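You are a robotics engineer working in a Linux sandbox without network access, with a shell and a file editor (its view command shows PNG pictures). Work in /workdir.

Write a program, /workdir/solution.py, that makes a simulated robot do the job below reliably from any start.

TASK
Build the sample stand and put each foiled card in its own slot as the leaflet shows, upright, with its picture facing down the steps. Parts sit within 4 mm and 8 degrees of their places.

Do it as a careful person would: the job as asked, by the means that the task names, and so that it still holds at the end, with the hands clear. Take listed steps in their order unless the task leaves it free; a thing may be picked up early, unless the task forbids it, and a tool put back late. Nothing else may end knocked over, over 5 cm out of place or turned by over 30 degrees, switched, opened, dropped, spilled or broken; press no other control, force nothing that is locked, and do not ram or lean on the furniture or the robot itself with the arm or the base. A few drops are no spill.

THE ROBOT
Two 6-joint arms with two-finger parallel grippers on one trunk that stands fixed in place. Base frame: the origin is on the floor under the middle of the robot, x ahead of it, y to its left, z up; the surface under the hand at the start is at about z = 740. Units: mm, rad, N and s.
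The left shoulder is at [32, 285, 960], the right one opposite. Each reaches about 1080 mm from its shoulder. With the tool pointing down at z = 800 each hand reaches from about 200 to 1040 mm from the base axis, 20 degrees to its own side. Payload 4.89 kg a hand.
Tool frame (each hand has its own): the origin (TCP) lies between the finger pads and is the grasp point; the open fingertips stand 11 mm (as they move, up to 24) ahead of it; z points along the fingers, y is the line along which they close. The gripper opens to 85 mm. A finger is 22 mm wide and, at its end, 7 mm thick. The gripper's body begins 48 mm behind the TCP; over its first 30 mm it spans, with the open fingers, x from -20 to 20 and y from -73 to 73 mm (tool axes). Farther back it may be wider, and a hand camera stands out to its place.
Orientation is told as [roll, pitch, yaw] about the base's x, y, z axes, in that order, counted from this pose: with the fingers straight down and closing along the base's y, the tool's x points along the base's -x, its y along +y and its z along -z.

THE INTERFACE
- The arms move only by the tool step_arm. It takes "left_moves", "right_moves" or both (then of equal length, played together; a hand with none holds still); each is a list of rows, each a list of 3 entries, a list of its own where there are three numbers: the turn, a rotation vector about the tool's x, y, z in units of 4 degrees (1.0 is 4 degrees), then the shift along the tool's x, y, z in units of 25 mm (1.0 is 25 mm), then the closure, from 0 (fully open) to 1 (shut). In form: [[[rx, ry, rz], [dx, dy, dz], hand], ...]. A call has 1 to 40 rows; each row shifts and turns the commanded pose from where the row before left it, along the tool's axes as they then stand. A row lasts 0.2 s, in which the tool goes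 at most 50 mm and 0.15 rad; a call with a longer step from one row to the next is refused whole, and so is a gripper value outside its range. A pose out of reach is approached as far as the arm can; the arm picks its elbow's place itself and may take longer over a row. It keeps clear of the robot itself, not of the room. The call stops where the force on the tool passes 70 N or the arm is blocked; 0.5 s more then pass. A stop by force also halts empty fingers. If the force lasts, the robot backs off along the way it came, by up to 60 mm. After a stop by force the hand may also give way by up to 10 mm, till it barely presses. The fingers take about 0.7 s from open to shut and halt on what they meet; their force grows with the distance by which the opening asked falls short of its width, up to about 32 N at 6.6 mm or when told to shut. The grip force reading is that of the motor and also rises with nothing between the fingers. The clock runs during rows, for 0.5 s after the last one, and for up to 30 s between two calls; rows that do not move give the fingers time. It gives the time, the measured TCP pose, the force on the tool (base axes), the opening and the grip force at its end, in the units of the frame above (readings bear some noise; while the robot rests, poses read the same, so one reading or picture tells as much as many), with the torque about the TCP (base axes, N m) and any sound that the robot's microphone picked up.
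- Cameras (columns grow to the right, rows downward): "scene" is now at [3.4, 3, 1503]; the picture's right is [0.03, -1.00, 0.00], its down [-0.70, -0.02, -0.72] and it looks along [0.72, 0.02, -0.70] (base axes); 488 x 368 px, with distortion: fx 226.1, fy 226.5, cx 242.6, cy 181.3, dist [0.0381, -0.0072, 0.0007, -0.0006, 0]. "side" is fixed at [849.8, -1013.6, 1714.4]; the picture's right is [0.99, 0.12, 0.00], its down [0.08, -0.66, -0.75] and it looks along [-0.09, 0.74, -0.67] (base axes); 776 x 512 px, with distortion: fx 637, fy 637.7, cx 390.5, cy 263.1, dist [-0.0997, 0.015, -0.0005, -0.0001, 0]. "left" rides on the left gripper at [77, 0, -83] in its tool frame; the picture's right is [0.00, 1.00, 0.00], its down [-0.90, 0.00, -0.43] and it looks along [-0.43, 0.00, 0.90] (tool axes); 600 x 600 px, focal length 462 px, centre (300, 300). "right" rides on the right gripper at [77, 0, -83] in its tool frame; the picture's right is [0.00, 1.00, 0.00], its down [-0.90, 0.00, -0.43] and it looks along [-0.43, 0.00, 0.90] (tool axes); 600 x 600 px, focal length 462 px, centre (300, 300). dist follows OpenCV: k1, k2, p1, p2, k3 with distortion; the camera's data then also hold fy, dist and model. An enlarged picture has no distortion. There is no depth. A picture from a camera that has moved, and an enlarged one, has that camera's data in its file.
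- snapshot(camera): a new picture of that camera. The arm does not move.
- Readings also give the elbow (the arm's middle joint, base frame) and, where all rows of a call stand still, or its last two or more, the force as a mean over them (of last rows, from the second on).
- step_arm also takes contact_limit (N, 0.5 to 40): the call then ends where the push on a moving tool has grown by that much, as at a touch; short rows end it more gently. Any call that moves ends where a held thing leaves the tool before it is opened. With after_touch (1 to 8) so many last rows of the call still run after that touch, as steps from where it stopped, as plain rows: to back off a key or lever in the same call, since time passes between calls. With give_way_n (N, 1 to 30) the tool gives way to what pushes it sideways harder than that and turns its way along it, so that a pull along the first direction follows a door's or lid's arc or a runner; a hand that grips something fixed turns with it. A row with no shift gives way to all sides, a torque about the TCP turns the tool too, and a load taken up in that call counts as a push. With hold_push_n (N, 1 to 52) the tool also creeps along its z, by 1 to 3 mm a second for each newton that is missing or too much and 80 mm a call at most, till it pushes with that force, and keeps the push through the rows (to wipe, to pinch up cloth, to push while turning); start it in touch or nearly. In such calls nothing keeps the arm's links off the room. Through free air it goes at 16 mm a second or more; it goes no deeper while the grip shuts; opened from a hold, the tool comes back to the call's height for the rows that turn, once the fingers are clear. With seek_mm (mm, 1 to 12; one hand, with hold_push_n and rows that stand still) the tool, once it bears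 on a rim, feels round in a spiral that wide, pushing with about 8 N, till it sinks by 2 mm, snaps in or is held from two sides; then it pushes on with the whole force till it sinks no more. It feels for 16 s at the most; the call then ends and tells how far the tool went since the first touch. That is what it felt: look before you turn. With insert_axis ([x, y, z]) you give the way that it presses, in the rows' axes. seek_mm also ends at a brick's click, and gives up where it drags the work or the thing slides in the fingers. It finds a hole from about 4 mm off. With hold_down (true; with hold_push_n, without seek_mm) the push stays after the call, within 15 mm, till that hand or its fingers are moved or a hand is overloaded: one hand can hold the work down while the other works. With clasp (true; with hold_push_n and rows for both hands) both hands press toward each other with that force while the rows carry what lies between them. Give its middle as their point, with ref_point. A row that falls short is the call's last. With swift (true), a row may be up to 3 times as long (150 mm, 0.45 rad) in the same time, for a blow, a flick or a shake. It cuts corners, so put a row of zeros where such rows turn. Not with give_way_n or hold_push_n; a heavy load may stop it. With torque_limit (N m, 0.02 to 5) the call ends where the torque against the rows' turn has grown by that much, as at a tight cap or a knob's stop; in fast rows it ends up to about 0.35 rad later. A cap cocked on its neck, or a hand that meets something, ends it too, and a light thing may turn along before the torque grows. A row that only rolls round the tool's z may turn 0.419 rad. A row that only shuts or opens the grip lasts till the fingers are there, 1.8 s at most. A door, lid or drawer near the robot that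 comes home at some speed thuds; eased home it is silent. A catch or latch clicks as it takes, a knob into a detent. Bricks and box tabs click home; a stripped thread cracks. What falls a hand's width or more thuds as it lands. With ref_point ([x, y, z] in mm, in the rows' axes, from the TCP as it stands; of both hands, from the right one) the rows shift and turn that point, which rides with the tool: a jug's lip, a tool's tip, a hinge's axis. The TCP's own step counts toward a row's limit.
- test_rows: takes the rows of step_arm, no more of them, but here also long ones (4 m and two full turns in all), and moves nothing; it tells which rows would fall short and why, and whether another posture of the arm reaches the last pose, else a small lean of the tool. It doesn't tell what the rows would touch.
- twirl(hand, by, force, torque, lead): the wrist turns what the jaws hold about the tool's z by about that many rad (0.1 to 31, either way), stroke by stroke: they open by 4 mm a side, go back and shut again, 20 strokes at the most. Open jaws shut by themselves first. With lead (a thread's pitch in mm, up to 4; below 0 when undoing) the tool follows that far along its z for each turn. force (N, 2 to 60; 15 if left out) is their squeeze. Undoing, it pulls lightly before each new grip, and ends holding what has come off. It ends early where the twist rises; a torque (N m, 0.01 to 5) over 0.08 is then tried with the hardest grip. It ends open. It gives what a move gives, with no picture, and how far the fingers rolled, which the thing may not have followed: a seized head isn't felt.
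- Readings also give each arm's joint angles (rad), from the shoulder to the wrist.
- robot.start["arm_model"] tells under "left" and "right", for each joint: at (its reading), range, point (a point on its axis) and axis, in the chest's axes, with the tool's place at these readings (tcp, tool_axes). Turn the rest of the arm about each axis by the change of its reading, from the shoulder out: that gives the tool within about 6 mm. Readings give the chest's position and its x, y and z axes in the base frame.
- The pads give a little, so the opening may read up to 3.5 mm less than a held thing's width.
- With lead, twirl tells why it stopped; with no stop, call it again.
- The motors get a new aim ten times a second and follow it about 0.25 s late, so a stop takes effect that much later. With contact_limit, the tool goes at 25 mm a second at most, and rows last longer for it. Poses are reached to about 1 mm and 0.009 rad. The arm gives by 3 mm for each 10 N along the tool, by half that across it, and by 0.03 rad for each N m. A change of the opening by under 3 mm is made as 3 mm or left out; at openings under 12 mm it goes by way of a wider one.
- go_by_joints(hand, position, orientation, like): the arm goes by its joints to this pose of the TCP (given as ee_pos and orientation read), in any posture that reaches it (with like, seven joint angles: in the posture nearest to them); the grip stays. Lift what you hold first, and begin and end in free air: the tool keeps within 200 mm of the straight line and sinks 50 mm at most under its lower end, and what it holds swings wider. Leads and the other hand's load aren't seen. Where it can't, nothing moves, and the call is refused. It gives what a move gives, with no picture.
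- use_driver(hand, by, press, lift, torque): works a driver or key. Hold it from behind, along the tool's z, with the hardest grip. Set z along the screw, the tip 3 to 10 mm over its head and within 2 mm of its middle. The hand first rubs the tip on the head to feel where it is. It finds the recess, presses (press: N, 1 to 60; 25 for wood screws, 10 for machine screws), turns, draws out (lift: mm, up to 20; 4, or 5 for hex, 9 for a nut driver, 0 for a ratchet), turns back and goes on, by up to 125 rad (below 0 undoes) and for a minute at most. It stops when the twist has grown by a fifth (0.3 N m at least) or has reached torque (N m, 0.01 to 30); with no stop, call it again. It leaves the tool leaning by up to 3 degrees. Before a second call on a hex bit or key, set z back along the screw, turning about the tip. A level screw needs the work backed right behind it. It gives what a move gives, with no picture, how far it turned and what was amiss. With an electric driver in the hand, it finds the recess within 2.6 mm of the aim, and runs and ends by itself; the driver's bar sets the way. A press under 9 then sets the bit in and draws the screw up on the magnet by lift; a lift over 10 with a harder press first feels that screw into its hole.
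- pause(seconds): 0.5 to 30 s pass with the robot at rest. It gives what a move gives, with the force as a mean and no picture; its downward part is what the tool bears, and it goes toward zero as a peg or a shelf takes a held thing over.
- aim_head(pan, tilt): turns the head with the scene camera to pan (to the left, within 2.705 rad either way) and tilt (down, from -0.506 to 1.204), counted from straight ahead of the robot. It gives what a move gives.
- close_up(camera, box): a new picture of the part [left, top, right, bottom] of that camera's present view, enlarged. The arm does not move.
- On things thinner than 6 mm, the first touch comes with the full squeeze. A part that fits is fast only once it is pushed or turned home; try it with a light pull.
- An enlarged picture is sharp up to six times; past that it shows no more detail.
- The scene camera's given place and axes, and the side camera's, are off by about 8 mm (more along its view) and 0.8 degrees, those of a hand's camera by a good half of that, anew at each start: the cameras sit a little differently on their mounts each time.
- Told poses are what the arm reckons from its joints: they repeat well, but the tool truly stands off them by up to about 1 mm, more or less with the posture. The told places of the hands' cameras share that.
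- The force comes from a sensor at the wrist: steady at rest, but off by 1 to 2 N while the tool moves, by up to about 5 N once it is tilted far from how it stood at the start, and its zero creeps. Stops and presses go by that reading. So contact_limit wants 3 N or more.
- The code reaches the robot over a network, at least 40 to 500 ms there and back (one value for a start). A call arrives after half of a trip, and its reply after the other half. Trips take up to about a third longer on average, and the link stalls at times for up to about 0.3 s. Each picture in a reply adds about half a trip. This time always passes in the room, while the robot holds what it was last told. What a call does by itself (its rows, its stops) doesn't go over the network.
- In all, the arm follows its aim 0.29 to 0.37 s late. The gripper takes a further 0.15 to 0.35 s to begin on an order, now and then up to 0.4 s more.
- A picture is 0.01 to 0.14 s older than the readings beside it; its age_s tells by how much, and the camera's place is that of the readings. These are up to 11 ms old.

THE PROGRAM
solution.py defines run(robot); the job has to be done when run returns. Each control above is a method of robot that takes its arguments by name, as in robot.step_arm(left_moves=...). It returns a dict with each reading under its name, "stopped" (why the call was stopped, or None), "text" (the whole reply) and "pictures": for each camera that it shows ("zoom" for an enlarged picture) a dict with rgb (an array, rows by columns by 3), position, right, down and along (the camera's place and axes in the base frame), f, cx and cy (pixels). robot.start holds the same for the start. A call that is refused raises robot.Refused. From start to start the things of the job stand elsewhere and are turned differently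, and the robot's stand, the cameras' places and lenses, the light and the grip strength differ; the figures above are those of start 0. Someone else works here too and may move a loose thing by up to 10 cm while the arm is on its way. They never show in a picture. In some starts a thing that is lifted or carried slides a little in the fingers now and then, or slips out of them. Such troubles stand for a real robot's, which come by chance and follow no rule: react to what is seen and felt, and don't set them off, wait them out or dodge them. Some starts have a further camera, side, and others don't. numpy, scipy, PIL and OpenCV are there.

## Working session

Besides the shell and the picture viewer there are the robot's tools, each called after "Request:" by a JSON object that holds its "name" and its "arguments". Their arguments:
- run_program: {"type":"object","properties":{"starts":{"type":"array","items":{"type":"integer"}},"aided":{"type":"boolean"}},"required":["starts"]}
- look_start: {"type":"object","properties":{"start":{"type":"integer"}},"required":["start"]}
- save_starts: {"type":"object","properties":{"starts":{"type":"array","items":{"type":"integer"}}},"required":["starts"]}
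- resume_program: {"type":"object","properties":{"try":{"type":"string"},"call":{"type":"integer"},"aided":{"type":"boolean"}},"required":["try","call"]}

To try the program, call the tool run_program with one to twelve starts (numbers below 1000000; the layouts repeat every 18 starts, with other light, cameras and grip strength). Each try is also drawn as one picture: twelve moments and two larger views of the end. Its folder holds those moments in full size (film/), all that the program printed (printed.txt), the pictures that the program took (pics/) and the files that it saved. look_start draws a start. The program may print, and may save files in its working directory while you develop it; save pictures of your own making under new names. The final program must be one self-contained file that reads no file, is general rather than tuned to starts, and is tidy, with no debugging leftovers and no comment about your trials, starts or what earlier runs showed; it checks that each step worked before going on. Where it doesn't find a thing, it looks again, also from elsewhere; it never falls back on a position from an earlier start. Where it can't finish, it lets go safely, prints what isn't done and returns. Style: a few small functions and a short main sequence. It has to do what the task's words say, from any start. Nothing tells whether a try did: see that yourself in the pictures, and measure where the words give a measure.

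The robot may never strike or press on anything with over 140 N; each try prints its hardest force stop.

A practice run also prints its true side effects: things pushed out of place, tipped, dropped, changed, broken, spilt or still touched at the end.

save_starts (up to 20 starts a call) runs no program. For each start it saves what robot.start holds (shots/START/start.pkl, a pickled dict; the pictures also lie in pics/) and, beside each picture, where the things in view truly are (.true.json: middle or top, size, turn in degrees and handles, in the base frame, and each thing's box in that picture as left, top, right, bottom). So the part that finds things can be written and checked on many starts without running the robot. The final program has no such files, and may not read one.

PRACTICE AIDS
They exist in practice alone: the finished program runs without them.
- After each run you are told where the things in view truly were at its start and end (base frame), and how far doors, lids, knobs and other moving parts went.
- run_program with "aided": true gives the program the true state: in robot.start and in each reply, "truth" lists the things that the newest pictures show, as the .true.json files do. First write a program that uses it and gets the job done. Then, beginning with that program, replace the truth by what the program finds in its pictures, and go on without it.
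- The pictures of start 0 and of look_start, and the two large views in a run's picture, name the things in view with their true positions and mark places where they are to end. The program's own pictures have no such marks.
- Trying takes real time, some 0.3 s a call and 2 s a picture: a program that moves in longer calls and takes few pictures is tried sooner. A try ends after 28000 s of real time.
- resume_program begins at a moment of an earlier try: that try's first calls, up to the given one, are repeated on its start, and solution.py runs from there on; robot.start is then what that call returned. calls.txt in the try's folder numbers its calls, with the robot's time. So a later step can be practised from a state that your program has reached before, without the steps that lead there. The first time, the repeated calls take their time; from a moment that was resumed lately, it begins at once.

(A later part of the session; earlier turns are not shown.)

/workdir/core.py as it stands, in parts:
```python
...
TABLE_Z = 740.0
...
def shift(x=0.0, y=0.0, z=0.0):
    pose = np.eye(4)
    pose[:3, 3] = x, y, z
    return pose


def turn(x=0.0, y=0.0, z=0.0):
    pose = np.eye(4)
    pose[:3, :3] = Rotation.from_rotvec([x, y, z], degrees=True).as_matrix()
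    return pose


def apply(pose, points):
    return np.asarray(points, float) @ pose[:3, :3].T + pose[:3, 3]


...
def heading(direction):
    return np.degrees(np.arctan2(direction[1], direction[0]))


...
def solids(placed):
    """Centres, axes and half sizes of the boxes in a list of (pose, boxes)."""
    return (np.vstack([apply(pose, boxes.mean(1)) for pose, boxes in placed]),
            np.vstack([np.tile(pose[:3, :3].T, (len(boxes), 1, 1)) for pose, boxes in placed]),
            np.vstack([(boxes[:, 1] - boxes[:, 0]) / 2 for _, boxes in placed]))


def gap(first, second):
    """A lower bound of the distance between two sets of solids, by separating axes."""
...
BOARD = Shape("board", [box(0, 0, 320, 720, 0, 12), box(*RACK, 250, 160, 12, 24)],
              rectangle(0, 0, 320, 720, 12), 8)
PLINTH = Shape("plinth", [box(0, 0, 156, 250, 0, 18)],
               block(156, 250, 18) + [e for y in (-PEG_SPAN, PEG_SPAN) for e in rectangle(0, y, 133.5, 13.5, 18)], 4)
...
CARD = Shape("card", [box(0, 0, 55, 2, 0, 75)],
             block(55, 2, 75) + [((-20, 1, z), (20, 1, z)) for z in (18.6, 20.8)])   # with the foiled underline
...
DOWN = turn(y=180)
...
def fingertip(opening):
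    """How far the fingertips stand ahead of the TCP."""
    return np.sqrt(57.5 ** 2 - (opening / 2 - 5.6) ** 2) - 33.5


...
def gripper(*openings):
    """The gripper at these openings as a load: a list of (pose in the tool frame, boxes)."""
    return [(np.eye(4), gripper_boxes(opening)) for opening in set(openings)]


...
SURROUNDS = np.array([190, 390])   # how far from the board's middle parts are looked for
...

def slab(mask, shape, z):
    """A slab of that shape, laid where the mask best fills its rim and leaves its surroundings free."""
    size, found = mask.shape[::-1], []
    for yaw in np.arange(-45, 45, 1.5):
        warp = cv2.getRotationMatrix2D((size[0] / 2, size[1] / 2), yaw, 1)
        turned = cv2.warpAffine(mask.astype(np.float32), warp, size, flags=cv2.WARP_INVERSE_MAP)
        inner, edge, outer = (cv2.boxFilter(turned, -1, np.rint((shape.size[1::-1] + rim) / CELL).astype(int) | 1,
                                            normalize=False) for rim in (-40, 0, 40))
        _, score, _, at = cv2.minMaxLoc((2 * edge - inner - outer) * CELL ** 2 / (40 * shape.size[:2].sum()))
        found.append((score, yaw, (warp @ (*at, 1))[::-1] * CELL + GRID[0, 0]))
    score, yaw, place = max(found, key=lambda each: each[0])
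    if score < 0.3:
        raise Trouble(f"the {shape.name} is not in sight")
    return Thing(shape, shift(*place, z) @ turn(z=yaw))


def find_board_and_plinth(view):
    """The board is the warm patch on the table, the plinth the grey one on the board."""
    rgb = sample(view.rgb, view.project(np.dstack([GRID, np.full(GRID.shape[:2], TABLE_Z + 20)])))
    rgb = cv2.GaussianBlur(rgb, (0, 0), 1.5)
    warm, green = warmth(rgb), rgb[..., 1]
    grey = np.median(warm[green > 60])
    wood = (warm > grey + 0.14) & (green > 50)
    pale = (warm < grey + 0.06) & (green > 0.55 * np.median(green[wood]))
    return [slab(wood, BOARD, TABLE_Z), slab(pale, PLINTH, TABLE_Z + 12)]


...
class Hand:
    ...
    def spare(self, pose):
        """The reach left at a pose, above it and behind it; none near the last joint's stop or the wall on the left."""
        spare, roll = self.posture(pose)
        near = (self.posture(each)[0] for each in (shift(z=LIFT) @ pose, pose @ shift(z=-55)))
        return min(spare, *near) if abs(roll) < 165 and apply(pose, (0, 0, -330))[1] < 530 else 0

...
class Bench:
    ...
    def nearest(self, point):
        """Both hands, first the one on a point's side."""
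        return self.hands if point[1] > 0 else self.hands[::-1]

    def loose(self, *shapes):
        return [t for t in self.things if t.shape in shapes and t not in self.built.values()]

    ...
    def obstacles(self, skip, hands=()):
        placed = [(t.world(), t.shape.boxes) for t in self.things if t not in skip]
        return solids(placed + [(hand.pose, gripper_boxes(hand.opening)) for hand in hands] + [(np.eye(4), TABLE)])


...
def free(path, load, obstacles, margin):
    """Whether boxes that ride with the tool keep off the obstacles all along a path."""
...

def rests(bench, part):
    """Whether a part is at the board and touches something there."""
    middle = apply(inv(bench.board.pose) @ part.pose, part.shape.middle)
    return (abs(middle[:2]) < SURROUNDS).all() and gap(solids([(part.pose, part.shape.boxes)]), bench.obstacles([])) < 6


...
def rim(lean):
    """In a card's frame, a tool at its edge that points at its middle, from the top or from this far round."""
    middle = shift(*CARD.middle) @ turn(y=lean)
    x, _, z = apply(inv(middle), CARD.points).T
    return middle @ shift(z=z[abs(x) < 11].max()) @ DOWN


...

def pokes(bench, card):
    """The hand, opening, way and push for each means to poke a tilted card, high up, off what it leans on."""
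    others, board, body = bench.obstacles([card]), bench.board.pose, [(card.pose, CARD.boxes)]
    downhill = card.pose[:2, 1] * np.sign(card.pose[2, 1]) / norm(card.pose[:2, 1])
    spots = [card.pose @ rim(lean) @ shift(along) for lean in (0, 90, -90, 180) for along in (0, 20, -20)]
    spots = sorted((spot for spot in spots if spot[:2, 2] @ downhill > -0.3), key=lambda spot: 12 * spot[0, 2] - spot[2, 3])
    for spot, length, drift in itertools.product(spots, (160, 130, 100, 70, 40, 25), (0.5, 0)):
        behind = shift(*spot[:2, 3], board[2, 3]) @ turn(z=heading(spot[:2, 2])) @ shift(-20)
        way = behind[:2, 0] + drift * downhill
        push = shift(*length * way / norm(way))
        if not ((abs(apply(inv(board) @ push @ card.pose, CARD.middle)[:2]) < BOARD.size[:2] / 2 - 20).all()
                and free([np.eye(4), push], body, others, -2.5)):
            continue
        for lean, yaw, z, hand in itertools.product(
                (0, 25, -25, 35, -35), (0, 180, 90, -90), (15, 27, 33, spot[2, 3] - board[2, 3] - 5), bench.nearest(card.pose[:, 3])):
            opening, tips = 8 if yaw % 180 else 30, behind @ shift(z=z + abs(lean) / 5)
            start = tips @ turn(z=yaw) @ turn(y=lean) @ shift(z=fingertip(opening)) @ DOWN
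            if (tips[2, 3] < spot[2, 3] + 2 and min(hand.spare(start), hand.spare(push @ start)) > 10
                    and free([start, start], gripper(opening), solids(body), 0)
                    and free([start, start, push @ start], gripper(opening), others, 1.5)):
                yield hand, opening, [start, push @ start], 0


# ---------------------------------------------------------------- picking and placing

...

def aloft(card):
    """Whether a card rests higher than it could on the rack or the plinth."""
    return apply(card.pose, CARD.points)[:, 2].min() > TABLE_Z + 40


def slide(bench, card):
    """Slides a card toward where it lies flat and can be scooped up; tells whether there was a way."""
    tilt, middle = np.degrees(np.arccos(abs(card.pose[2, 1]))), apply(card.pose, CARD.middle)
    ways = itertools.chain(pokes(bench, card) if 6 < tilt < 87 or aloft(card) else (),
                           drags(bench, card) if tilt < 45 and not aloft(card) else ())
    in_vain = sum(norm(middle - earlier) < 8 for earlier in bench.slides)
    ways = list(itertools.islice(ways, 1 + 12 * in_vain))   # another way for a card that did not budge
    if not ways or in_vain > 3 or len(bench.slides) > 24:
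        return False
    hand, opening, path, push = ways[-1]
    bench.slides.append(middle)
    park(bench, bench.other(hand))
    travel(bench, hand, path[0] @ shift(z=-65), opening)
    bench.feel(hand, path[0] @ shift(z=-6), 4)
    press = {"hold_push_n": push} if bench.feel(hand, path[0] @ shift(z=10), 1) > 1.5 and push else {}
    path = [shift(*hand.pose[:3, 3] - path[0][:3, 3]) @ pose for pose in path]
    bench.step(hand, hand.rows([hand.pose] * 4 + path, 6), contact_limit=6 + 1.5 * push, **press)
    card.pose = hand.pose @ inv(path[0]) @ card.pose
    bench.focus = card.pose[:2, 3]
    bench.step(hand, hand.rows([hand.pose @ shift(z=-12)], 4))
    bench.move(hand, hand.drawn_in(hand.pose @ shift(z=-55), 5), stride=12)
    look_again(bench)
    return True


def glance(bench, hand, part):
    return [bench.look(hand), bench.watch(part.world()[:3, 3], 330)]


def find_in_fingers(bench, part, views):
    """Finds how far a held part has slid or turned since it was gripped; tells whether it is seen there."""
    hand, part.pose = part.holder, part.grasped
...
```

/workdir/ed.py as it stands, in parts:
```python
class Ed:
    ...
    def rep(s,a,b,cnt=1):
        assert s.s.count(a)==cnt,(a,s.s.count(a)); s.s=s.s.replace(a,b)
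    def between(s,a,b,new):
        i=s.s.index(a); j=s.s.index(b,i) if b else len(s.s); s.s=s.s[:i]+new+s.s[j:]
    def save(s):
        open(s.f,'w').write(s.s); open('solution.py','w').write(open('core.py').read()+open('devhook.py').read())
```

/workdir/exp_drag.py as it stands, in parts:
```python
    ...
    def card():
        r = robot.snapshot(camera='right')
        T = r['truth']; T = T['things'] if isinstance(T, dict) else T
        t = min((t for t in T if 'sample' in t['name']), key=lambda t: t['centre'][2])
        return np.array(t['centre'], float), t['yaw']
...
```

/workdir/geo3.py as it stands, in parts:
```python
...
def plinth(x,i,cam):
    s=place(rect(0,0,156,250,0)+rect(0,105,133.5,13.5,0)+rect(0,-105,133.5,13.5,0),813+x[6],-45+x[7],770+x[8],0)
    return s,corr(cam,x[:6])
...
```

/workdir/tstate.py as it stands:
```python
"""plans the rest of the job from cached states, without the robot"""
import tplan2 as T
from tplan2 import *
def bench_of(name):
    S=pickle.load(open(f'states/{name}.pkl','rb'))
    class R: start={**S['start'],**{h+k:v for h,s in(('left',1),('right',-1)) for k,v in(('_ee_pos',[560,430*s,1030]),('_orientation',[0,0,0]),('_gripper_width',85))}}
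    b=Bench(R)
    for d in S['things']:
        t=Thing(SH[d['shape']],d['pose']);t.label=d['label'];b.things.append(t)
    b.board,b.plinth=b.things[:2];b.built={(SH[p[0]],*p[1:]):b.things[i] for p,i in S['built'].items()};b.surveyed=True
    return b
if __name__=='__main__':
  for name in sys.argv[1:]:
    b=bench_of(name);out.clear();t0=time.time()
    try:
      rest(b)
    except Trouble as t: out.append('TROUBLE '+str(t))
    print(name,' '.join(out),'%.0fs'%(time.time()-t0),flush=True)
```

```bash
cd /workdir && cat topts.py && ls states | tr '\n' ' ' && cat exp_sweep.py && cat ed.py
```

```text
import sys
from tstate import *
for name in sys.argv[1:]:
    b=bench_of(name)
    for r in b.loose(RAIL):
        t0=time.time();o=next(picks(b,r),None);print(name,'rail',apply(r.pose,RAIL.middle).round(),r.pose[:3,2].round(2),o and (round(o[0]),o[1].name,o[3][:3,2].round(2),o[3][:3,1].round(2)),'%.0fs'%(time.time()-t0))
    for c in b.loose(CARD):
        if any(alike(c.pose,s,6) for s in rack_slots(b.board)): continue
        print(name,c.label,apply(c.pose,CARD.middle).round(1),'normal',c.pose[:3,1].round(2),'up',c.pose[:3,2].round(2),'plinth',b.plinth.pose[:3,3].round(),'built',len(b.built),'aloft',aloft(c),'pick',next(picks(b,c),None) is not None)
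        for f in (scoops,pokes,drags):
            if f is pokes and abs(c.pose[2,1])>0.9945 and not aloft(c) or f is drags and aloft(c): continue
            t0=time.time();o=list(itertools.islice(f(b,c),1))
            print(' ',f.__name__,'%.0fs'%(time.time()-t0),[(w[0].name,w[1],apply(w[2][0],(0,0,23)).round(),w[2][0][:3,2].round(1),w[2][0][:3,1].round(1),apply(w[2][-1],(0,0,23)).round(),w[3]) if f is not scoops else (w[0].name,w[1][:3,2].round(2),w[2][:3,2].round(2)) for w in o])
012_start2018_272.pkl 012_start2019_204.pkl 012_start2019_25.pkl 012_start2019_26.pkl 012_start2020_71.pkl 012_start2021_141.pkl 012_start2021_73.pkl 012_start2022_240.pkl 012_start2023_25.pkl 012_start2023_26.pkl 013_start2021_167.pkl 014_start2019_212.pkl 015_start2022_266.pkl 016_start2018_298.pkl 017_start2019_34.pkl 018_start2021_99.pkl 024_start3017_524.pkl 024_start3020_443.pkl 024_start3020_445.pkl 026_start3017_614.pkl 037_start4007_372.pkl 039_start4012_423.pkl 048_start4013_101.pkl 048_start4013_128.pkl 048_start4013_250.pkl 048_start4013_269.pkl 048_start4013_302.pkl 048_start4013_321.pkl 048_start4013_370.pkl 048_start4013_389.pkl 048_start4013_395.pkl 048_start4016_136.pkl 048_start4016_163.pkl 048_start4016_183.pkl 048_start4016_210.pkl 048_start4016_230.pkl 048_start4016_257.pkl 048_start4016_445.pkl 048_start4016_464.pkl 048_start4016_475.pkl 048_start4016_494.pkl 048_start4016_522.pkl 048_start4016_541.pkl 048_start4016_546.pkl 048_start4016_565.pkl 048_start4016_572.pkl 048_start4016_591.pkl 048_start4016_596.pkl 048_start4016_615.pkl 048_start4016_620.pkl 048_start4016_639.pkl 048_start4016_646.pkl 048_start4016_665.pkl 048_start4018_192.pkl 048_start4018_211.pkl 048_start4018_221.pkl 048_start4018_240.pkl 048_start4018_272.pkl 048_start4018_291.pkl 048_start4018_302.pkl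 048_start4018_321.pkl 048_start4018_332.pkl 048_start4018_352.pkl 048_start4018_382.pkl 048_start4018_401.pkl 048_start4018_406.pkl 048_start4018_425.pkl 048_start4018_430.pkl 048_start4018_449.pkl 048_start4018_454.pkl 048_start4018_474.pkl 048_start4018_481.pkl 048_start4018_500.pkl 048_start4018_505.pkl 048_start4018_524.pkl 048_start4018_529.pkl 048_start4018_548.pkl 048_start4018_553.pkl 048_start4018_574.pkl 048_start4018_579.pkl 048_start4018_598.pkl 048_start4018_603.pkl 048_start4018_622.pkl 048_start4018_627.pkl 048_start4018_646.pkl 048_start4018_651.pkl 048_start4018_670.pkl 048_start4018_697.pkl 048_start4018_717.pkl 048_start4018_722.pkl 048_start4018_741.pkl 048_start4018_746.pkl 048_start4018_765.pkl 048_start4018_770.pkl 048_start4018_789.pkl 048_start4018_796.pkl 048_start4018_816.pkl 048_start4021_228.pkl 048_start4021_247.pkl 048_start4021_324.pkl 048_start4021_343.pkl 048_start4021_348.pkl 048_start4021_367.pkl 048_start4021_372.pkl 048_start4021_391.pkl 048_start4021_396.pkl 048_start4021_415.pkl 048_start4021_421.pkl 048_start4021_440.pkl 048_start4021_479.pkl 048_start4021_505.pkl 048_start4021_533.pkl 048_start4021_560.pkl 048_start4021_577.pkl 048_start4022_117.pkl 048_start4022_143.pkl 048_start4022_169.pkl 048_start4022_196.pkl 048_start4022_267.pkl 048_start4022_286.pkl 048_start4022_380.pkl 048_start4022_399.pkl 048_start4022_405.pkl 048_start4022_424.pkl 048_start4022_430.pkl 048_start4022_449.pkl 048_start4024_121.pkl 048_start4024_148.pkl 048_start4024_181.pkl 048_start4024_200.pkl 048_start4024_343.pkl 048_start4024_362.pkl 048_start4024_367.pkl 048_start4024_386.pkl 048_start4024_391.pkl 048_start4024_410.pkl 048_start4024_415.pkl 048_start4024_434.pkl 048_start4024_439.pkl 048_start4024_458.pkl 048_start4024_493.pkl 048_start4024_512.pkl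 048_start4024_516.pkl 048_start4024_535.pkl 048_start4024_586.pkl 048_start4024_605.pkl 048_start4024_610.pkl 048_start4024_629.pkl 048_start4024_636.pkl 048_start4024_655.pkl 048_start4024_662.pkl 048_start4024_681.pkl 048_start4024_733.pkl 048_start4024_752.pkl 048_start4024_757.pkl 048_start4024_776.pkl 048_start4024_783.pkl 048_start4024_802.pkl 048_start4024_831.pkl 048_start4024_851.pkl v_gap.pkl v_ramp.pkl 
# ---- deliberate drops (practice only)
_DROP = {}
_insert = insert
def insert(bench, hand, part, place):
    if not _DROP:
        s = bench.robot.start; rng = np.random.default_rng(int(abs(s['left_ee_pos'][0] * 13 + s['right_ee_pos'][1] * 7)))
        pool = [p for p in PLACES if p[0] in _KINDS]
        _DROP.update(rng=rng, places=[pool[i] for i in rng.choice(len(pool), _COUNT, replace=False)])
    if place not in _DROP['places']: return _insert(bench, hand, part, place)
    _DROP['places'].remove(place); rng = _DROP['rng']
    def above(height): return shift(z=DEPTH[part.shape] + height) @ seat(bench, place) @ inv(part.pose)
    back, sag = above(0)[:2, 0], SAG[part.shape]
    goal = hand.drawn_in(shift(*40 * back / norm(back)) @ above(40 + sag / 2), 5)
    load = gripper(hand.opening) + [(part.pose, part.shape.boxes)]
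    rows = hand.rows(route(hand, hand.pose, goal, load, bench.obstacles([part], [bench.other(hand)]), sag), 40)
    k = int(rng.integers(2, max(4, min(len(rows) - 1, 11))))
    hand.closure = 1 - max(hand.opening + 6, 13) / 85
    rows = (rows + [[[0, 0, 0], [0, 0, 0], 1]] * 3)[:k + 3]
    for r in rows[k:]: r[2] = hand.closure
    bench.step(hand, rows)
    print('DROP', describe(place), 'row', k, 'at', part.world()[:3, 3] - bench.board.pose[:3, 3], 'call', len(_cur[0].log) - 1)
    bench.grip(hand, 0)
    raise Trouble('practice drop')
_KINDS, _COUNT = (CARD,), 2
class _Budget(Exception): pass
_step0 = Bench.step
def _step(self, *a, **k):
    if len(_cur[0].log) > 850: raise _Budget
    return _step0(self, *a, **k)
Bench.step = _step
class Ed:
    def __init__(s,f='core.py'): s.f=f; s.s=open(f).read()
    def rep(s,a,b,cnt=1):
        assert s.s.count(a)==cnt,(a,s.s.count(a)); s.s=s.s.replace(a,b)
    def between(s,a,b,new):
        i=s.s.index(a); j=s.s.index(b,i) if b else len(s.s); s.s=s.s[:i]+new+s.s[j:]
    def save(s):
        open(s.f,'w').write(s.s); open('solution.py','w').write(open('core.py').read()+open('devhook.py').read())
```

```bash
cd /workdir && cat devhook.py && cat dropsum.py | head -50 && cat short.sh
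```

```text
# ================= development harness (not part of the final program) =================
import pickle as _pickle, time as _time, traceback as _tb
np.set_printoptions(precision=2, suppress=True, linewidth=170)
class _Rec:
    def __init__(s, robot):
        s._r = robot; s.start = robot.start; s.Refused = robot.Refused; s.log = [('start', {}, s._strip(robot.start))]
    def _strip(s, r):
        r = dict(r)
        if 'pictures' in r:
            r['pictures'] = {c: {**p, 'rgb': cv2.imencode('.png', np.ascontiguousarray(p['rgb']), [cv2.IMWRITE_PNG_COMPRESSION, 1])[1]} for c, p in r['pictures'].items()}
        return r
    def __getattr__(s, name):
        f = getattr(s._r, name)
        def call(**k):
            r = f(**k); s.log.append((name, k, s._strip(r)))
            if r.get('stopped'): print('   #%d STOP' % (len(s.log) - 1), r['stopped'].replace('the force on the tool changed by as much as was asked', 'touch').split('; the commanded')[0])
            for line in r['text'].splitlines():
                if any(w in line.lower() for w in ('sound', 'heard', 'thud', 'click', 'seek', 'felt')): print('   #%d' % (len(s.log) - 1), line)
            return r
        return call
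def _p(pose):
    return '%s %s' % (pose[:3, 3], Rotation.from_matrix(pose[:3, :3]).as_euler('xyz', degrees=True))
_fit = fit; _cur = [None]; _FITHOOK = [None]
_quiet = [0]
_search = search
def search(views, things, loose, *a, **k):
    thing = next(iter(loose)); before = thing.pose; _quiet[0] += 1
    try: out = _search(views, things, loose, *a, **k)
    finally: _quiet[0] -= 1
    d = inv(before @ thing.pivot) @ thing.pose @ thing.pivot
    print('   #%d search(%d views) %s%s %.2f d=%s' % (len(_cur[0].log) - 1 if _cur[0] else -1, len(views), thing.shape.name, '*' if thing.holder else '', out, ' '.join('%.2f' % v for v in np.r_[d[:3, 3], spin_of(d)])))
    if _FITHOOK[0]: _FITHOOK[0](views, things, {thing: None}, (), {thing: out})
    return out
_seated = seated
def seated(bench, place, part):
    middle = shift(z=part.shape.size[2] / 2); out = _seated(bench, place, part); d = apart(part.pose @ middle, seat(bench, place) @ middle)
    if d[0] < 20: print('   SEATED', describe(place), out, '%.2f mm %.2f deg' % d, (part.pose @ middle)[:3, 3])
    return out
_turn_to_marks = turn_to_marks
def turn_to_marks(views, part, things):
    before = part.pose; _turn_to_marks(views, part, things)
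    if apart(before, part.pose)[1] > 1 and part in things[:-1]: print('   FLIPPED', part.shape.name, part.label, spin_of(inv(before) @ part.pose))
def fit(views, things, loose, anchors=(), *a, **k):
    if _quiet[0]: return _fit(views, things, loose, anchors, *a, **k)
    before = {t: t.pose for t in loose}
    out = _fit(views, things, loose, anchors, *a, **k)
    txt = []
    for t in loose:
        d = inv(before[t] @ t.pivot) @ t.pose @ t.pivot
        txt.append('%s%s %.2f d=%s' % (t.shape.name if t.shape else 'cam', '*' if t.holder else '', out.get(t, 0), ' '.join('%.2f' % v for v in np.r_[d[:3, 3], spin_of(d)])))
    if len(txt) > 5: txt = txt[:1] + [' '.join('%.2f' % v for v in out.values())]
    print('   #%d fit(%d views)' % (len(_cur[0].log) - 1 if _cur[0] else -1, len(views)), ' | '.join(txt))
    if _FITHOOK[0]: _FITHOOK[0](views, things, loose, anchors, out)
    return out
_survey = survey
def survey(bench):
    _survey(bench)
    if isinstance(bench.robot, _Rec): cv2.imwrite('leaflet.png', bench.watch(apply(bench.board.pose, (260, -110, 170)), 330).rgb[..., ::-1].astype(np.uint8))
    else:
        n = len(bench.robot.log)
        if bench.robot.all[n][0] == 'close_up': bench.robot.close_up()
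    for h in bench.hands: print('SURVEY mount', h.name, _p(inv(HAND_CAMERA) @ h.mount.pose))
    print('SURVEY head', _p(bench.head))
    for t in bench.things: print('SURVEY', t.shape.name, t.label, _p(t.pose))
_look_again = look_again
def look_again(bench):
    _look_again(bench)
    for t in bench.loose(CHEEK, RAIL, CARD): print('AGAIN', t.shape.name, t.label, apply(t.pose, t.shape.middle), 'normal', t.pose[:3, 1], 'up', t.pose[:3, 2])
    print('AGAIN lacking', [l or s.name for s, l in lacking(bench)], 'built', len(bench.built))
def _h(hold): return 'tips %s dir %s' % (np.round(apply(hold, (0, 0, 24))), hold[:3, 2])
_pick = pick
def pick(bench, part, hand, hold, tool):
    print('PLAN', part.shape.name, part.label, part.pose[:3, 3], hand.name, 'tool z', tool[:3, 2], 'x', tool[:3, 0], _h(hold), 'spare %.0f' % hand.spare(tool))
    _pick(bench, part, hand, hold, tool)
_scoop = scoop
def scoop(bench, part, hand, hold, tool):
    print('PLAN', part.shape.name, part.label, 'SCOOP', hand.name, 'tool z', tool[:3, 2], 'x', tool[:3, 0], _h(hold), 'spare %.0f' % hand.spare(tool), tool[:3, 3])
    _scoop(bench, part, hand, hold, tool)
_slide = slide
def slide(bench, card):
    a = _p(card.pose @ shift(*CARD.middle)); out = _slide(bench, card); print('SLID', out, a, '->', _p(card.pose @ shift(*CARD.middle)), 'up', card.pose[:3, 2])
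    return out
_hand_over = hand_over
def hand_over(bench, part, taker, hold):
    print('HANDOVER from', _h(inv(part.pose)), 'to', taker.name, _h(hold))
    _hand_over(bench, part, taker, hold)
_feel = Bench.feel
def feel(self, hand, pose, *a, **k):
    z0 = hand.pose[:3, 3]; out = _feel(self, hand, pose, *a, **k); r = [l[2] for l in _cur[0].log if l[0] == 'step_arm'][-1]
    print('   #%d feel went %s left %.2f F %s T %s' % (len(_cur[0].log) - 1, hand.pose[:3, 3] - z0, out, r[hand.name + '_contact_force'], r[hand.name + '_torque']), _miss())
    return out
Bench.feel = feel
_grip = Bench.grip
def grip(self, hand, opening):
    _grip(self, hand, opening); r = [l[2] for l in _cur[0].log if l[0] == 'step_arm'][-1]
    print('   #%d grip %.0f -> %.1f  %.1f N  F %s' % (len(_cur[0].log) - 1, opening, hand.opening, r[hand.name + '_gripper_force'], r[hand.name + '_contact_force']))
Bench.grip = grip
_nudged = nudged
def nudged(hand, part, goal):
    feet = [(x * min(part.shape.size[0] / 2, PEG_SPAN), 0, 0) for x in (-1, 1)]
    _last[:] = hand, part, goal, feet
    return _nudged(hand, part, goal)
_last = []
def _miss():
    if not _last or not _last[1].holder: return ''
    hand, part, goal, feet = _last
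    m = apply(inv(goal) @ part.world(), feet) - feet
    return 'miss %.2f | %.2f %.2f' % (m[0, 0], m[0, 1], m[1, 1])
_run = run
def run(robot):
    rec = _cur[0] = _Rec(robot); t0 = _time.process_time()
    try: _run(rec)
    except Exception: print(_tb.format_exc())
    finally:
        print('\n' * 3 + ' ' * 2000 + '\ncpu', round(_time.process_time() - t0, 1), 'calls', len(rec.log))
        _pickle.dump(rec.log, open('log.pkl', 'wb'))
import sys,re,glob,numpy as np
for pat in sys.argv[1:]:
  for d in sorted(glob.glob(f'runs/{pat}*')):
    L=open(d+'/printed.txt').read().splitlines();print('==',d[5:]);last={};B=np.zeros(3)
    for l in L:
        if l.startswith('SURVEY board'): B=np.array(re.search(r'\[(.*?)\]',l)[1].split(),float)
        m=re.match(r'AGAIN (\w+) (.*?) \[(.*?)\] normal \[(.*?)\] up \[(.*?)\]',l)
        if m:
            p,n,u=(np.array(m[i].split(),float) for i in (3,4,5));p=p-B
            if m[1]=='card' and u[2]>0.98 and n[0]<-0.98 and abs(p[2]-50)<4: continue
            if m[1]!='card' and u[2]>0.99 and p[2]<(25 if m[1]=='rail' else 62): continue
            key=m[2] if m[1]=='card' else m[1]
            if key in last and np.linalg.norm(last[key]-p)<3: continue
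            last[key]=p;print('   seen',re.sub(r"[(')]",'',key),p.round().astype(int),'n',n.round(1),'up',u.round(1))
        elif l.startswith('DROP'): print('  ',l[:100])
        elif l.startswith('AGAIN lacking') and '[]' not in l: print('   ',l[6:])
        elif l.startswith('SLID True'): print('   slid')
        elif 'SCOOP' in l: print('   scoop')
        elif l.startswith('HANDOVER'): print('   handover')
        elif l.startswith('Setback') and 'practice' not in l: print('   !!',l[9:110])
        elif 'Traceback' in l or 'Not done' in l or 'is built' in l or 'not clear' in l: print('  ',l[:110])
for p in "$@"; do for d in runs/$p*; do echo == $d; grep -E "^AGAIN card|SLID True|Setback|Not done|is built|SCOOP|HANDOVER|STOP|Budget|Error" $d/printed.txt | grep -vE "normal \[-1\.|normal \[-0.99|touch|\[79[2-4].* -5[56]\." | cut -c1-170 | uniq | head -40; done; done
```

```bash
cd /workdir && time python3 topts.py 048_start4021_247 048_start4021_343 048_start4021_415 048_start4018_321 048_start4018_352; python3 dropsum.py 048_start4021 048_start4018 | uniq -c
```

```text
048_start4021_247 ('black', 'star') [ 803.8 -126.2  836. ] normal [-0.45  0.03  0.89] up [ 0.89 -0.01  0.45] plinth [812. -45. 752.] built 8 aloft True pick False
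  scoops 0s []
  pokes 0s [('right', 8, array([ 821., -174.,  842.]), array([ 0., -0., -1.]), array([0., 1., 0.]), array([824., -14., 842.]), 0)]
048_start4021_343 ('cream', 'star') [ 797.9 -152.9  834.3] normal [ 0.64  0.   -0.77] up [ 0.76 -0.16  0.63] plinth [812. -45. 752.] built 11 aloft True pick False
  scoops 0s []
  pokes 2s [('right', 30, array([ 807., -203.,  844.]), array([ 0.1,  0.4, -0.9]), array([ 1. , -0.1,  0. ]), array([ 812., -163.,  844.]), 0)]
048_start4021_343 ('black', 'star') [ 800.1 -125.5  833. ] normal [-0.64  0.    0.77] up [0.77 0.   0.64] plinth [812. -45. 752.] built 11 aloft True pick False
  scoops 0s []
  pokes 1s [('right', 30, array([815., -78., 846.]), array([ 0. ,  0.4, -0.9]), array([ 1., -0.,  0.]), array([ 815., -103.,  846.]), 0)]
048_start4021_415 ('black', 'star') [ 797.8 -124.3  833.1] normal [-0.6   0.02  0.8 ] up [ 0.8  -0.03  0.6 ] plinth [812. -46. 752.] built 10 aloft True pick False
  scoops 0s []
  pokes 6s [('right', 30, array([815., -77., 845.]), array([ 0. ,  0.4, -0.9]), array([ 1., -0.,  0.]), array([ 739., -218.,  845.]), 0)]
048_start4021_415 ('cream', 'star') [ 764.1 -184.2  764.7] normal [ 0.    0.42 -0.91] up [-1. -0. -0.] plinth [812. -46. 752.] built 10 aloft False pick False
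  scoops 0s []
  pokes 1s [('right', 8, array([ 822., -185.,  760.]), array([-0. ,  0.4, -0.9]), array([1., 0., 0.]), array([ 722., -185.,  760.]), 0)]
  drags 0s [('right', 0.5, array([ 764., -184.,  768.]), array([ 0.,  0., -1.]), array([-1.,  0.,  0.]), array([ 651., -184.,  768.]), 4)]
048_start4018_321 ('black', 'wreath') [660.3 -58.6 753.1] normal [ 0.01 -0.   -1.  ] up [-0.52 -0.85 -0.  ] plinth [813.  55. 752.] built 8 aloft False pick False
  scoops 0s [('right', array([-0.5 ,  0.  , -0.87]), array([ 0.8 ,  0.43, -0.42]))]
  drags 0s [('right', 0.5, array([660., -59., 756.]), array([ 0.,  0., -1.]), array([0., 1., 0.]), array([651., -59., 756.]), 16)]
048_start4018_321 ('cream', 'wreath') [ 869.4 -147.1  765.8] normal [-0.01  0.01 -1.  ] up [-1.    0.    0.01] plinth [813.  55. 752.] built 8 aloft False pick False
  scoops 0s []
  drags 1s []
048_start4018_321 ('blue', 'flower') [835.3 -54.2 854.6] normal [-0.51  0.02  0.86] up [0.86 0.   0.51] plinth [813.  55. 752.] built 8 aloft True pick False
  scoops 0s [('right', array([0.5 , 0.  , 0.87]), array([ 0.87,  0.31, -0.39]))]
  pokes 0s [('right', 30, array([887., -74., 874.]), array([ 0.4,  0. , -0.9]), array([ 0., -1.,  0.]), array([727., -73., 874.]), 0)]
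048_start4018_352 ('black', 'star') [810.8 118.6 859.7] normal [-1.    0.   -0.06] up [-0.06  0.01  1.  ] plinth [812.  55. 752.] built 7 aloft True pick True
  scoops 0s []
  pokes 0s [('left', 30, array([789., 102., 893.]), array([ 0., -0., -1.]), array([0.2, 1. , 0. ]), array([814.,  99., 893.]), 0)]
048_start4018_352 ('black', 'wreath') [660.  -58.4 753.4] normal [ 0.02 -0.01 -1.  ] up [-0.52 -0.85 -0.  ] plinth [812.  55. 752.] built 7 aloft False pick False
  scoops 0s [('right', array([-0.5 ,  0.  , -0.87]), array([ 0.8 ,  0.43, -0.42]))]
  drags 0s [('right', 0.5, array([660., -58., 756.]), array([ 0.,  0., -1.]), array([0., 1., 0.]), array([651., -58., 756.]), 16)]
048_start4018_352 ('cream', 'wreath') [ 868.9 -147.1  766.3] normal [-0.02  0.01 -1.  ] up [-1.   -0.    0.02] plinth [812.  55. 752.] built 7 aloft False pick False
  scoops 0s []
  drags 1s []
048_start4018_352 ('blue', 'flower') [834.7 -54.1 854.1] normal [-0.51  0.01  0.86] up [0.86 0.   0.51] plinth [812.  55. 752.] built 7 aloft True pick False
  scoops 0s [('right', array([0.5 , 0.  , 0.87]), array([ 0.87,  0.31, -0.39]))]
  pokes 0s [('right', 30, array([887., -74., 873.]), array([ 0.4,  0. , -0.9]), array([ 0., -1.,  0.]), array([727., -73., 873.]), 0)]
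048_start4018_352 ('blue', 'wreath') [735.8 -23.8 786.1] normal [-0.71  0.02  0.7 ] up [0.62 0.5  0.61] plinth [812.  55. 752.] built 7 aloft False pick False
  scoops 0s []
  pokes 0s [('right', 8, array([781., -10., 812.]), array([ 0., -0., -1.]), array([0.8, 0.6, 0. ]), array([718., -40., 812.]), 0)]
  drags 0s [('right', 0.5, array([736., -24., 789.]), array([ 0.,  0., -1.]), array([0., 1., 0.]), array([651., -24., 789.]), 4)]
      1 == 048_start4021
      1    DROP black star card of step 2 row 10 at [  7.72 -23.12 150.06] call 224
      1    seen black, star [   1 -101   97] n [-0.4  0.   0.9] up [ 0.9 -0.   0.4]
      1    DROP cream star card of step 3 row 10 at [  54.16 -125.15  177.16] call 320
      1    seen cream, star [  -5 -128   95] n [ 0.6  0.  -0.8] up [ 0.8 -0.2  0.6]
      1    seen black, star [  -3 -101   94] n [-0.6  0.   0.8] up [0.8 0.  0.6]
      3    slid
      1    seen cream, star [ -39 -159   25] n [ 0.   0.4 -0.9] up [-1. -0. -0.]
      1     lacking [('black', 'wreath')] built 10
      1    slid
      1    seen cream, star [ -56 -158   27] n [-0.   0.4 -0.9] up [-1. -0. -0.]
      1    seen black, star [-82 -84  27] n [ 0.4 -0.  -0.9] up [-0.9 -0.  -0.4]
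      1    seen blue, star [-88 -19  25] n [ 0.3  0.  -1. ] up [-1.   0.  -0.3]
      1    seen cream, flower [-86  43  26] n [ 0.3  0.  -1. ] up [-0.9  0.1 -0.3]
      1     lacking [('black', 'wreath')] built 8
      1    slid
      1    seen rail [-145  -29   22] n [ 0. -0. -1.] up [ 1.  -0.2  0. ]
      1    seen cream, star [-116 -156   15] n [-0.  0. -1.] up [-1.  0.  0.]
      1     lacking [('black', 'wreath')] built 8
      1    handover
      1    !! the rail of step 1 is not in sight or out of reach.
      1     lacking [('black', 'wreath')] built 8
      1    !! the rail of step 1 is not in sight or out of reach.
      1     lacking [('black', 'wreath')] built 8
      1    !! the rail is not where it was.
      1    Not done: rail of step 1, cream flower card of step 1, blue star card of step 1, black wreath card of step 1, 
      1 == 048_start4018
      1    !! the left hand was stopped: stopped in row 8 (left hand): the held thing left the tool; the commanded 
      1    seen black, wreath [-100 -103   41] n [-1.  0. -0.] up [ 0.  1. -0.]
      1    handover
      1    !! the right hand was stopped: stopped in row 6 (right hand): the held thing left the tool; the commande
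      1    seen black, wreath [-142 -134   14] n [ 0. -0. -1.] up [-0.5 -0.8 -0. ]
      1    !! the right hand was stopped: stopped in row 5 (right hand): the held thing left the tool; the commande
      1    seen cream, wreath [  66 -222   27] n [-0. -0. -1.] up [-1.  0.  0.]
      1    DROP blue flower card of step 2 row 10 at [   9.12 -125.43  149.75] call 298
      1    seen blue, flower [  32 -130  115] n [-0.5  0.   0.9] up [0.9 0.  0.5]
      1    DROP blue wreath card of step 3 row 7 at [ 28.95 -54.12 174.67] call 328
      1    seen black, star [  8  43 121] n [-1.   0.  -0.1] up [-0.1  0.   1. ]
      1    seen blue, wreath [-67 -99  47] n [-0.7  0.   0.7] up [0.6 0.5 0.6]
      1    !! the right hand was stopped: stopped in row 4 (right hand): the held thing left the tool; the commande
      1    slid
      1    seen cream, wreath [ -14 -222   27] n [-0.  0. -1.] up [-1. -0.  0.]
      1    slid
      1    seen blue, wreath [-70 -99  45] n [-0.7  0.   0.7] up [0.7 0.5 0.6]
      1    slid
      1    seen blue, wreath [-80 -73  28] n [-0.4  0.   0.9] up [0.9 0.2 0.3]
      1    !! the right hand was stopped: stopped in row 4 (right hand): the held thing left the tool; the commande
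      1    seen black, wreath [-146 -135   14] n [ 0.  0. -1.] up [-0.7 -0.7 -0. ]
      1    slid
      1    seen cream, wreath [ -77 -223   27] n [-0.  0. -1.] up [-1. -0.  0.]
      2    slid
      1    seen blue, wreath [-94   3  24] n [-0.3  0.   1. ] up [1.  0.1 0.3]
      2    slid
      1    seen cream, wreath [ -93 -252   27] n [ 0.  0. -1.] up [-1.  0. -0.]
      1    slid
      1    seen blue, flower [  30 -130  116] n [-0.5 -0.   0.9] up [ 0.9 -0.   0.5]
      1    slid
      1    seen blue, flower [ -75 -126   44] n [-0.6  0.1  0.8] up [ 0.7 -0.4  0.6]
      1    slid
      1    seen blue, wreath [-114   58   14] n [-0.  0.  1.] up [ 0.9  0.4 -0. ]
      1    slid
      1    seen black, wreath [-144 -106   13] n [ 0. -0. -1.] up [-0.3 -1.   0. ]
      2    slid
      1    seen blue, flower [ -84 -131   37] n [-0.6  0.2  0.8] up [ 0.8 -0.2  0.6]
      1    !! the left hand was stopped: stopped in row 5 (left hand): the held thing left the tool; the commanded 
      1    seen blue, wreath [-156   49   14] n [0. 0. 1.] up [ 0.4 -0.9  0. ]
      1    scoop
      2    handover
      1    Traceback (most recent call last):
real	0m17.046s
user	0m11.708s
sys	0m0.128s
```

```bash
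cd /workdir && python3 - <<'EOF'
from ed import Ed
e=Ed()
e.between("def pokes(bench, card):","# ---------------------------------------------------------------- picking and placing",'''def aloft(card):
    """Whether a card rests higher than it could on the rack or the plinth."""
    return apply(card.pose, CARD.points)[:, 2].min() > TABLE_Z + 40


def shoves(bench, card):
    """A spot on a tilted card's edge, high up, and a free shift from there; off the stand, if it lies on that."""
    others, downhill = bench.obstacles([card]), card.pose[:2, 1] * np.sign(card.pose[2, 1]) / norm(card.pose[:2, 1])
    spots = [card.pose @ rim(lean) @ shift(along) for lean in (0, 90, -90, 180) for along in (0, 20, -20)]
    spots = sorted(spots, key=lambda spot: 12 * spot[0, 2] - spot[2, 3])
    for spot, length, drift in itertools.product(spots, (160, 130, 100, 70, 40, 25), (0.5, 0)[aloft(card):]):
        way = spot[:2, 2] / norm(spot[:2, 2]) + drift * downhill
        push = shift(*length * way / norm(way))
        end = apply(push @ card.pose, CARD.middle)
        if (spot[:2, 2] @ downhill > -0.3 and over(bench.board, end, -20)
                and not (aloft(card) and over(bench.plinth, end, 10))
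                and free([np.eye(4), push], [(card.pose, CARD.boxes)], others, -2.5)):
            yield spot, push


def pokes(bench, card):
    """The hand, opening, way and push for each means to poke a tilted card off what it leans on."""
    others, body, floor = bench.obstacles([card]), solids([(card.pose, CARD.boxes)]), bench.board.pose[2, 3]
    for spot, push in shoves(bench, card):
        heights, hands = (floor + 15, floor + 27, floor + 33, spot[2, 3] - 5), bench.nearest(card.pose[:, 3])
        for lean, yaw, z, hand in itertools.product((0, 25, -25, 35, -35), (0, 180, 90, -90), heights, hands):
            opening = 8 if yaw % 180 else 30
            tips = shift(*spot[:2, 3], z + abs(lean) / 5) @ turn(z=heading(spot[:2, 2])) @ shift(-20)
            start = tips @ turn(z=yaw) @ turn(y=lean) @ shift(z=fingertip(opening)) @ DOWN
            if (tips[2, 3] < spot[2, 3] + 2 and min(hand.spare(start), hand.spare(push @ start)) > 10
                    and free([start, start], gripper(opening), body, 0)
                    and free([start, start, push @ start], gripper(opening), others, 1.5)):
                yield hand, opening, [start, push @ start], 0


''')
e.rep('''def aloft(card):
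    """Whether a card rests higher than it could on the rack or the plinth."""
    return apply(card.pose, CARD.points)[:, 2].min() > TABLE_Z + 40


def slide(''','def slide(')
e.rep('''    ways = itertools.chain(pokes(bench, card) if 6 < tilt < 87 or aloft(card) else (),
''','''    ways = itertools.chain(pokes(bench, card) if (tilt < 80 if aloft(card) else 6 < tilt < 87) else (),
''')
e.rep('''def rests(bench, part):
    """Whether a part is at the board and touches something there."""
    middle = apply(inv(bench.board.pose) @ part.pose, part.shape.middle)
    return (abs(middle[:2]) < SURROUNDS).all() and gap(solids([(part.pose, part.shape.boxes)]), bench.obstacles([])) < 6
''','''def over(slab, points, margin=0):
    """Whether points lie over the board or the plinth, grown by a margin."""
    return (abs(apply(inv(slab.pose), points)[..., :2]) < slab.shape.size[:2] / 2 + margin).all()


def rests(bench, part):
    """Whether a part is at the board and touches something there."""
    return (over(bench.board, apply(part.pose, part.shape.middle), 30)
            and gap(solids([(part.pose, part.shape.boxes)]), bench.obstacles([])) < 6)
''')
e.rep("def slab(mask, shape, z):","def find_slab(mask, shape, z):")
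e.rep("[slab(wood, BOARD, TABLE_Z), slab(pale, PLINTH, TABLE_Z + 12)]","[find_slab(wood, BOARD, TABLE_Z), find_slab(pale, PLINTH, TABLE_Z + 12)]")
e.save()
EOF
time python3 topts.py 048_start4021_247 048_start4021_343 048_start4021_415 048_start4018_321 048_start4018_352 v_gap v_ramp; awk 'length>120{print FILENAME": "FNR": "length}' core.py | wc -l
```

```text
048_start4021_247 ('black', 'star') [ 803.8 -126.2  836. ] normal [-0.45  0.03  0.89] up [ 0.89 -0.01  0.45] plinth [812. -45. 752.] built 8 aloft True pick False
  scoops 0s []
13Traceback (most recent call last):
  File "/workdir/topts.py", line 12, in <module>
    t0=time.time();o=list(itertools.islice(f(b,c),1))
                     ~~~~^^^^^^^^^^^^^^^^^^^^^^^^^^^^
  File "core", line 1196, in pokes
  File "core", line 1183, in shoves
TypeError: slice indices must be integers or None or have an __index__ method

real	0m1.487s
user	0m1.411s
sys	0m0.084s
```

```bash
cd /workdir && python3 - <<'EOF'
from ed import Ed
e=Ed()
e.rep('''    for spot, length, drift in itertools.product(spots, (160, 130, 100, 70, 40, 25), (0.5, 0)[aloft(card):]):
''','''    for spot, length, drift in itertools.product(spots, (160, 130, 100, 70, 40, 25), (0,) if aloft(card) else (0.5, 0)):
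''')
e.save()
EOF
time python3 topts.py 048_start4021_247 048_start4021_343 048_start4021_415 048_start4018_321 048_start4018_352 v_gap v_ramp; awk 'length>120{print FNR": "$0}' core.py
```

```text
048_start4021_247 ('black', 'star') [ 803.8 -126.2  836. ] normal [-0.45  0.03  0.89] up [ 0.89 -0.01  0.45] plinth [812. -45. 752.] built 8 aloft True pick False
  scoops 0s []
  pokes 0s [('right', 8, array([822., -79., 840.]), array([ 0., -0., -1.]), array([0., 1., 0.]), array([ 820., -239.,  840.]), 0)]
048_start4021_343 ('cream', 'star') [ 797.9 -152.9  834.3] normal [ 0.64  0.   -0.77] up [ 0.76 -0.16  0.63] plinth [812. -45. 752.] built 11 aloft True pick False
  scoops 0s []
  pokes 2s []
048_start4021_343 ('black', 'star') [ 800.1 -125.5  833. ] normal [-0.64  0.    0.77] up [0.77 0.   0.64] plinth [812. -45. 752.] built 11 aloft True pick False
  scoops 0s []
  pokes 2s []
048_start4021_415 ('black', 'star') [ 797.8 -124.3  833.1] normal [-0.6   0.02  0.8 ] up [ 0.8  -0.03  0.6 ] plinth [812. -46. 752.] built 10 aloft True pick False
  scoops 0s []
  pokes 2s []
048_start4021_415 ('cream', 'star') [ 764.1 -184.2  764.7] normal [ 0.    0.42 -0.91] up [-1. -0. -0.] plinth [812. -46. 752.] built 10 aloft False pick False
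  scoops 0s []
  pokes 1s [('right', 8, array([ 822., -185.,  760.]), array([-0. ,  0.4, -0.9]), array([1., 0., 0.]), array([ 722., -185.,  760.]), 0)]
  drags 0s [('right', 0.5, array([ 764., -184.,  768.]), array([ 0.,  0., -1.]), array([-1.,  0.,  0.]), array([ 651., -184.,  768.]), 4)]
048_start4018_321 ('black', 'wreath') [660.3 -58.6 753.1] normal [ 0.01 -0.   -1.  ] up [-0.52 -0.85 -0.  ] plinth [813.  55. 752.] built 8 aloft False pick False
  scoops 0s [('right', array([-0.5 ,  0.  , -0.87]), array([ 0.8 ,  0.43, -0.42]))]
  drags 0s [('right', 0.5, array([660., -59., 756.]), array([ 0.,  0., -1.]), array([0., 1., 0.]), array([651., -59., 756.]), 16)]
048_start4018_321 ('cream', 'wreath') [ 869.4 -147.1  765.8] normal [-0.01  0.01 -1.  ] up [-1.    0.    0.01] plinth [813.  55. 752.] built 8 aloft False pick False
  scoops 0s []
  drags 1s []
048_start4018_321 ('blue', 'flower') [835.3 -54.2 854.6] normal [-0.51  0.02  0.86] up [0.86 0.   0.51] plinth [813.  55. 752.] built 8 aloft True pick False
  scoops 0s [('right', array([0.5 , 0.  , 0.87]), array([ 0.87,  0.31, -0.39]))]
  pokes 0s [('right', 30, array([887., -74., 874.]), array([ 0.4,  0. , -0.9]), array([ 0., -1.,  0.]), array([727., -74., 874.]), 0)]
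048_start4018_352 ('black', 'star') [810.8 118.6 859.7] normal [-1.    0.   -0.06] up [-0.06  0.01  1.  ] plinth [812.  55. 752.] built 7 aloft True pick True
  scoops 0s []
  pokes 1s []
048_start4018_352 ('black', 'wreath') [660.  -58.4 753.4] normal [ 0.02 -0.01 -1.  ] up [-0.52 -0.85 -0.  ] plinth [812.  55. 752.] built 7 aloft False pick False
  scoops 0s [('right', array([-0.5 ,  0.  , -0.87]), array([ 0.8 ,  0.43, -0.42]))]
  drags 0s [('right', 0.5, array([660., -58., 756.]), array([ 0.,  0., -1.]), array([0., 1., 0.]), array([651., -58., 756.]), 16)]
048_start4018_352 ('cream', 'wreath') [ 868.9 -147.1  766.3] normal [-0.02  0.01 -1.  ] up [-1.   -0.    0.02] plinth [812.  55. 752.] built 7 aloft False pick False
  scoops 0s []
  drags 1s []
048_start4018_352 ('blue', 'flower') [834.7 -54.1 854.1] normal [-0.51  0.01  0.86] up [0.86 0.   0.51] plinth [812.  55. 752.] built 7 aloft True pick False
  scoops 0s [('right', array([0.5 , 0.  , 0.87]), array([ 0.87,  0.31, -0.39]))]
  pokes 0s [('right', 30, array([887., -74., 873.]), array([ 0.4,  0. , -0.9]), array([ 0., -1.,  0.]), array([727., -74., 873.]), 0)]
048_start4018_352 ('blue', 'wreath') [735.8 -23.8 786.1] normal [-0.71  0.02  0.7 ] up [0.62 0.5  0.61] plinth [812.  55. 752.] built 7 aloft False pick False
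  scoops 0s []
  pokes 0s [('right', 8, array([781., -10., 812.]), array([ 0., -0., -1.]), array([0.8, 0.6, 0. ]), array([718., -40., 812.]), 0)]
  drags 0s [('right', 0.5, array([736., -24., 789.]), array([ 0.,  0., -1.]), array([0., 1., 0.]), array([651., -24., 789.]), 4)]
v_gap ('blue', 'star') [793.4 -55.6 797.4] normal [-0.95 -0.    0.3 ] up [-0.  1. -0.] plinth [812. -45. 752.] built 12 aloft False pick False
  scoops 0s []
  pokes 4s []
  drags 1s []
v_gap ('black', 'star') [ 845.5 -183.4  764.9] normal [ 0.01 -0.4   0.92] up [ 1.    0.   -0.01] plinth [812. -45. 752.] built 12 aloft False pick False
  scoops 0s []
  pokes 1s [('right', 8, array([ 903., -184.,  760.]), array([-0. ,  0.4, -0.9]), array([-1., -0.,  0.]), array([ 743., -184.,  760.]), 0)]
  drags 1s []
286:     """For each thing, its edge points that are in sight and not crowded by another edge; of a card, the outline counts."""
446: TONES = {"wood": (-0.1, 0.36, -0.35), "black": (-0.37, 0.28, -0.45), "blue": (-1.0, 0.44, -0.28), "cream": (-0.23, 0.08, 0)}
494:         steps, turns = CHANCE.normal(0, 1, (2, len(centres), brood, 3)) * np.reshape((min(scale, 15), scale), (2, 1, 1, 1))
563:     """Of the poses with the same outline, gives a part the one that its marks speak for; in the rack, cards face front."""
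754:     """The first way that keeps clear, or as clear as its own ends are, with room for the load to sag on the way across."""
1021:          RAIL: [(abs(roll), shift(z=9) @ turn(x=roll) @ shift(z=-9), [(x, 3) for x in (0, 30, -30, 60, -60, 100, -100)], 45)
1058:     return [(2 * abs(roll), shift(z=abs(roll) / 3.3) @ part.pose @ turn(z=yaw) @ shift(z=9) @ turn(x=roll) @ shift(z=-9))
1084:     for cost, hand, hold, tool in sorted((option for option in options if option[0] < np.inf), key=lambda each: each[0]):
1110:     ends = [(hand, hold) for _, hold in holds(shape) for hand in bench.hands if can_set(shape, goal, hand, hold, others)]
1115:         longer = [next((chain + [(hand, hold)] for chain in chains if meeting(bench, shape, chain[-1], (hand, hold)) is not None), None)
1124:     for margin, y, yaw, x in itertools.product((22, 12), (220, 270, 170, 330, 245, 195, 295), (0, 60, 120), (-20, 30, -80, 80)):
1148:                 and free(way, pads, others, -1) and free([shift(z=12) @ pose for pose in way], gripper(85, 2), others, 1)):
1368:     """The tool's pose, whole millimetres and half degrees away as the arm moves, that sets the part best over a goal."""
real	0m19.368s
user	0m18.571s
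sys	0m0.115s
```

```bash
cd /workdir && cat > t1.py <<'EOF'
from tstate import *
b=bench_of('048_start4021_415')
c=[c for c in b.loose(CARD) if c.label==('black','star')][0]
for spot,push in shoves(b,c): print(spot[:3,3].round(),spot[:3,2].round(2),push[:3,3].round())
for t in b.things:
    if t is not c:
        g=[round(gap(solids([(shift(y=-d)@c.pose,CARD.boxes)]),solids([(t.pose,t.shape.boxes)])),1) for d in (0,20,40,60,80)]
        if min(g)<5: print(t.shape.name,t.label,apply(t.pose,t.shape.middle).round(1),t.pose[:3,2].round(2),g)
EOF
python3 t1.py
```

```text
[ 827. -145.  855.] [-0.8   0.03 -0.6 ] [-130.    4.    0.]
[ 827. -145.  855.] [-0.8   0.03 -0.6 ] [-100.    3.    0.]
[ 828. -125.  855.] [-0.8   0.03 -0.6 ] [-130.    4.    0.]
[ 828. -125.  855.] [-0.8   0.03 -0.6 ] [-100.    3.    0.]
[ 829. -105.  855.] [-0.8   0.03 -0.6 ] [-130.    4.    0.]
[ 829. -105.  855.] [-0.8   0.03 -0.6 ] [-100.    3.    0.]
[815. -97. 845.] [-0.03 -1.    0.  ] [  -6. -160.    0.]
[815. -97. 845.] [-0.03 -1.    0.  ] [  -4. -130.    0.]
[815. -97. 845.] [-0.03 -1.    0.  ] [  -3. -100.    0.]
[815. -97. 845.] [-0.03 -1.    0.  ] [ -2. -70.   0.]
[799. -97. 833.] [-0.03 -1.    0.  ] [  -6. -160.    0.]
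[799. -97. 833.] [-0.03 -1.    0.  ] [  -4. -130.    0.]
[799. -97. 833.] [-0.03 -1.    0.  ] [  -3. -100.    0.]
[799. -97. 833.] [-0.03 -1.    0.  ] [ -2. -70.   0.]
[783. -96. 821.] [-0.03 -1.    0.  ] [  -6. -160.    0.]
[783. -96. 821.] [-0.03 -1.    0.  ] [  -4. -130.    0.]
[783. -96. 821.] [-0.03 -1.    0.  ] [  -3. -100.    0.]
[783. -96. 821.] [-0.03 -1.    0.  ] [ -2. -70.   0.]
rail None [769.  -44.2 800.2] [-0.03 -0.    1.  ] [np.float64(0.7), np.float64(0.7), np.float64(0.8), np.float64(0.8), np.float64(14.5)]
rail None [811.9 -44.8 825.1] [-0.  0.  1.] [np.float64(-0.1), np.float64(-0.2), np.float64(-0.2), np.float64(-0.3), np.float64(15.1)]
```

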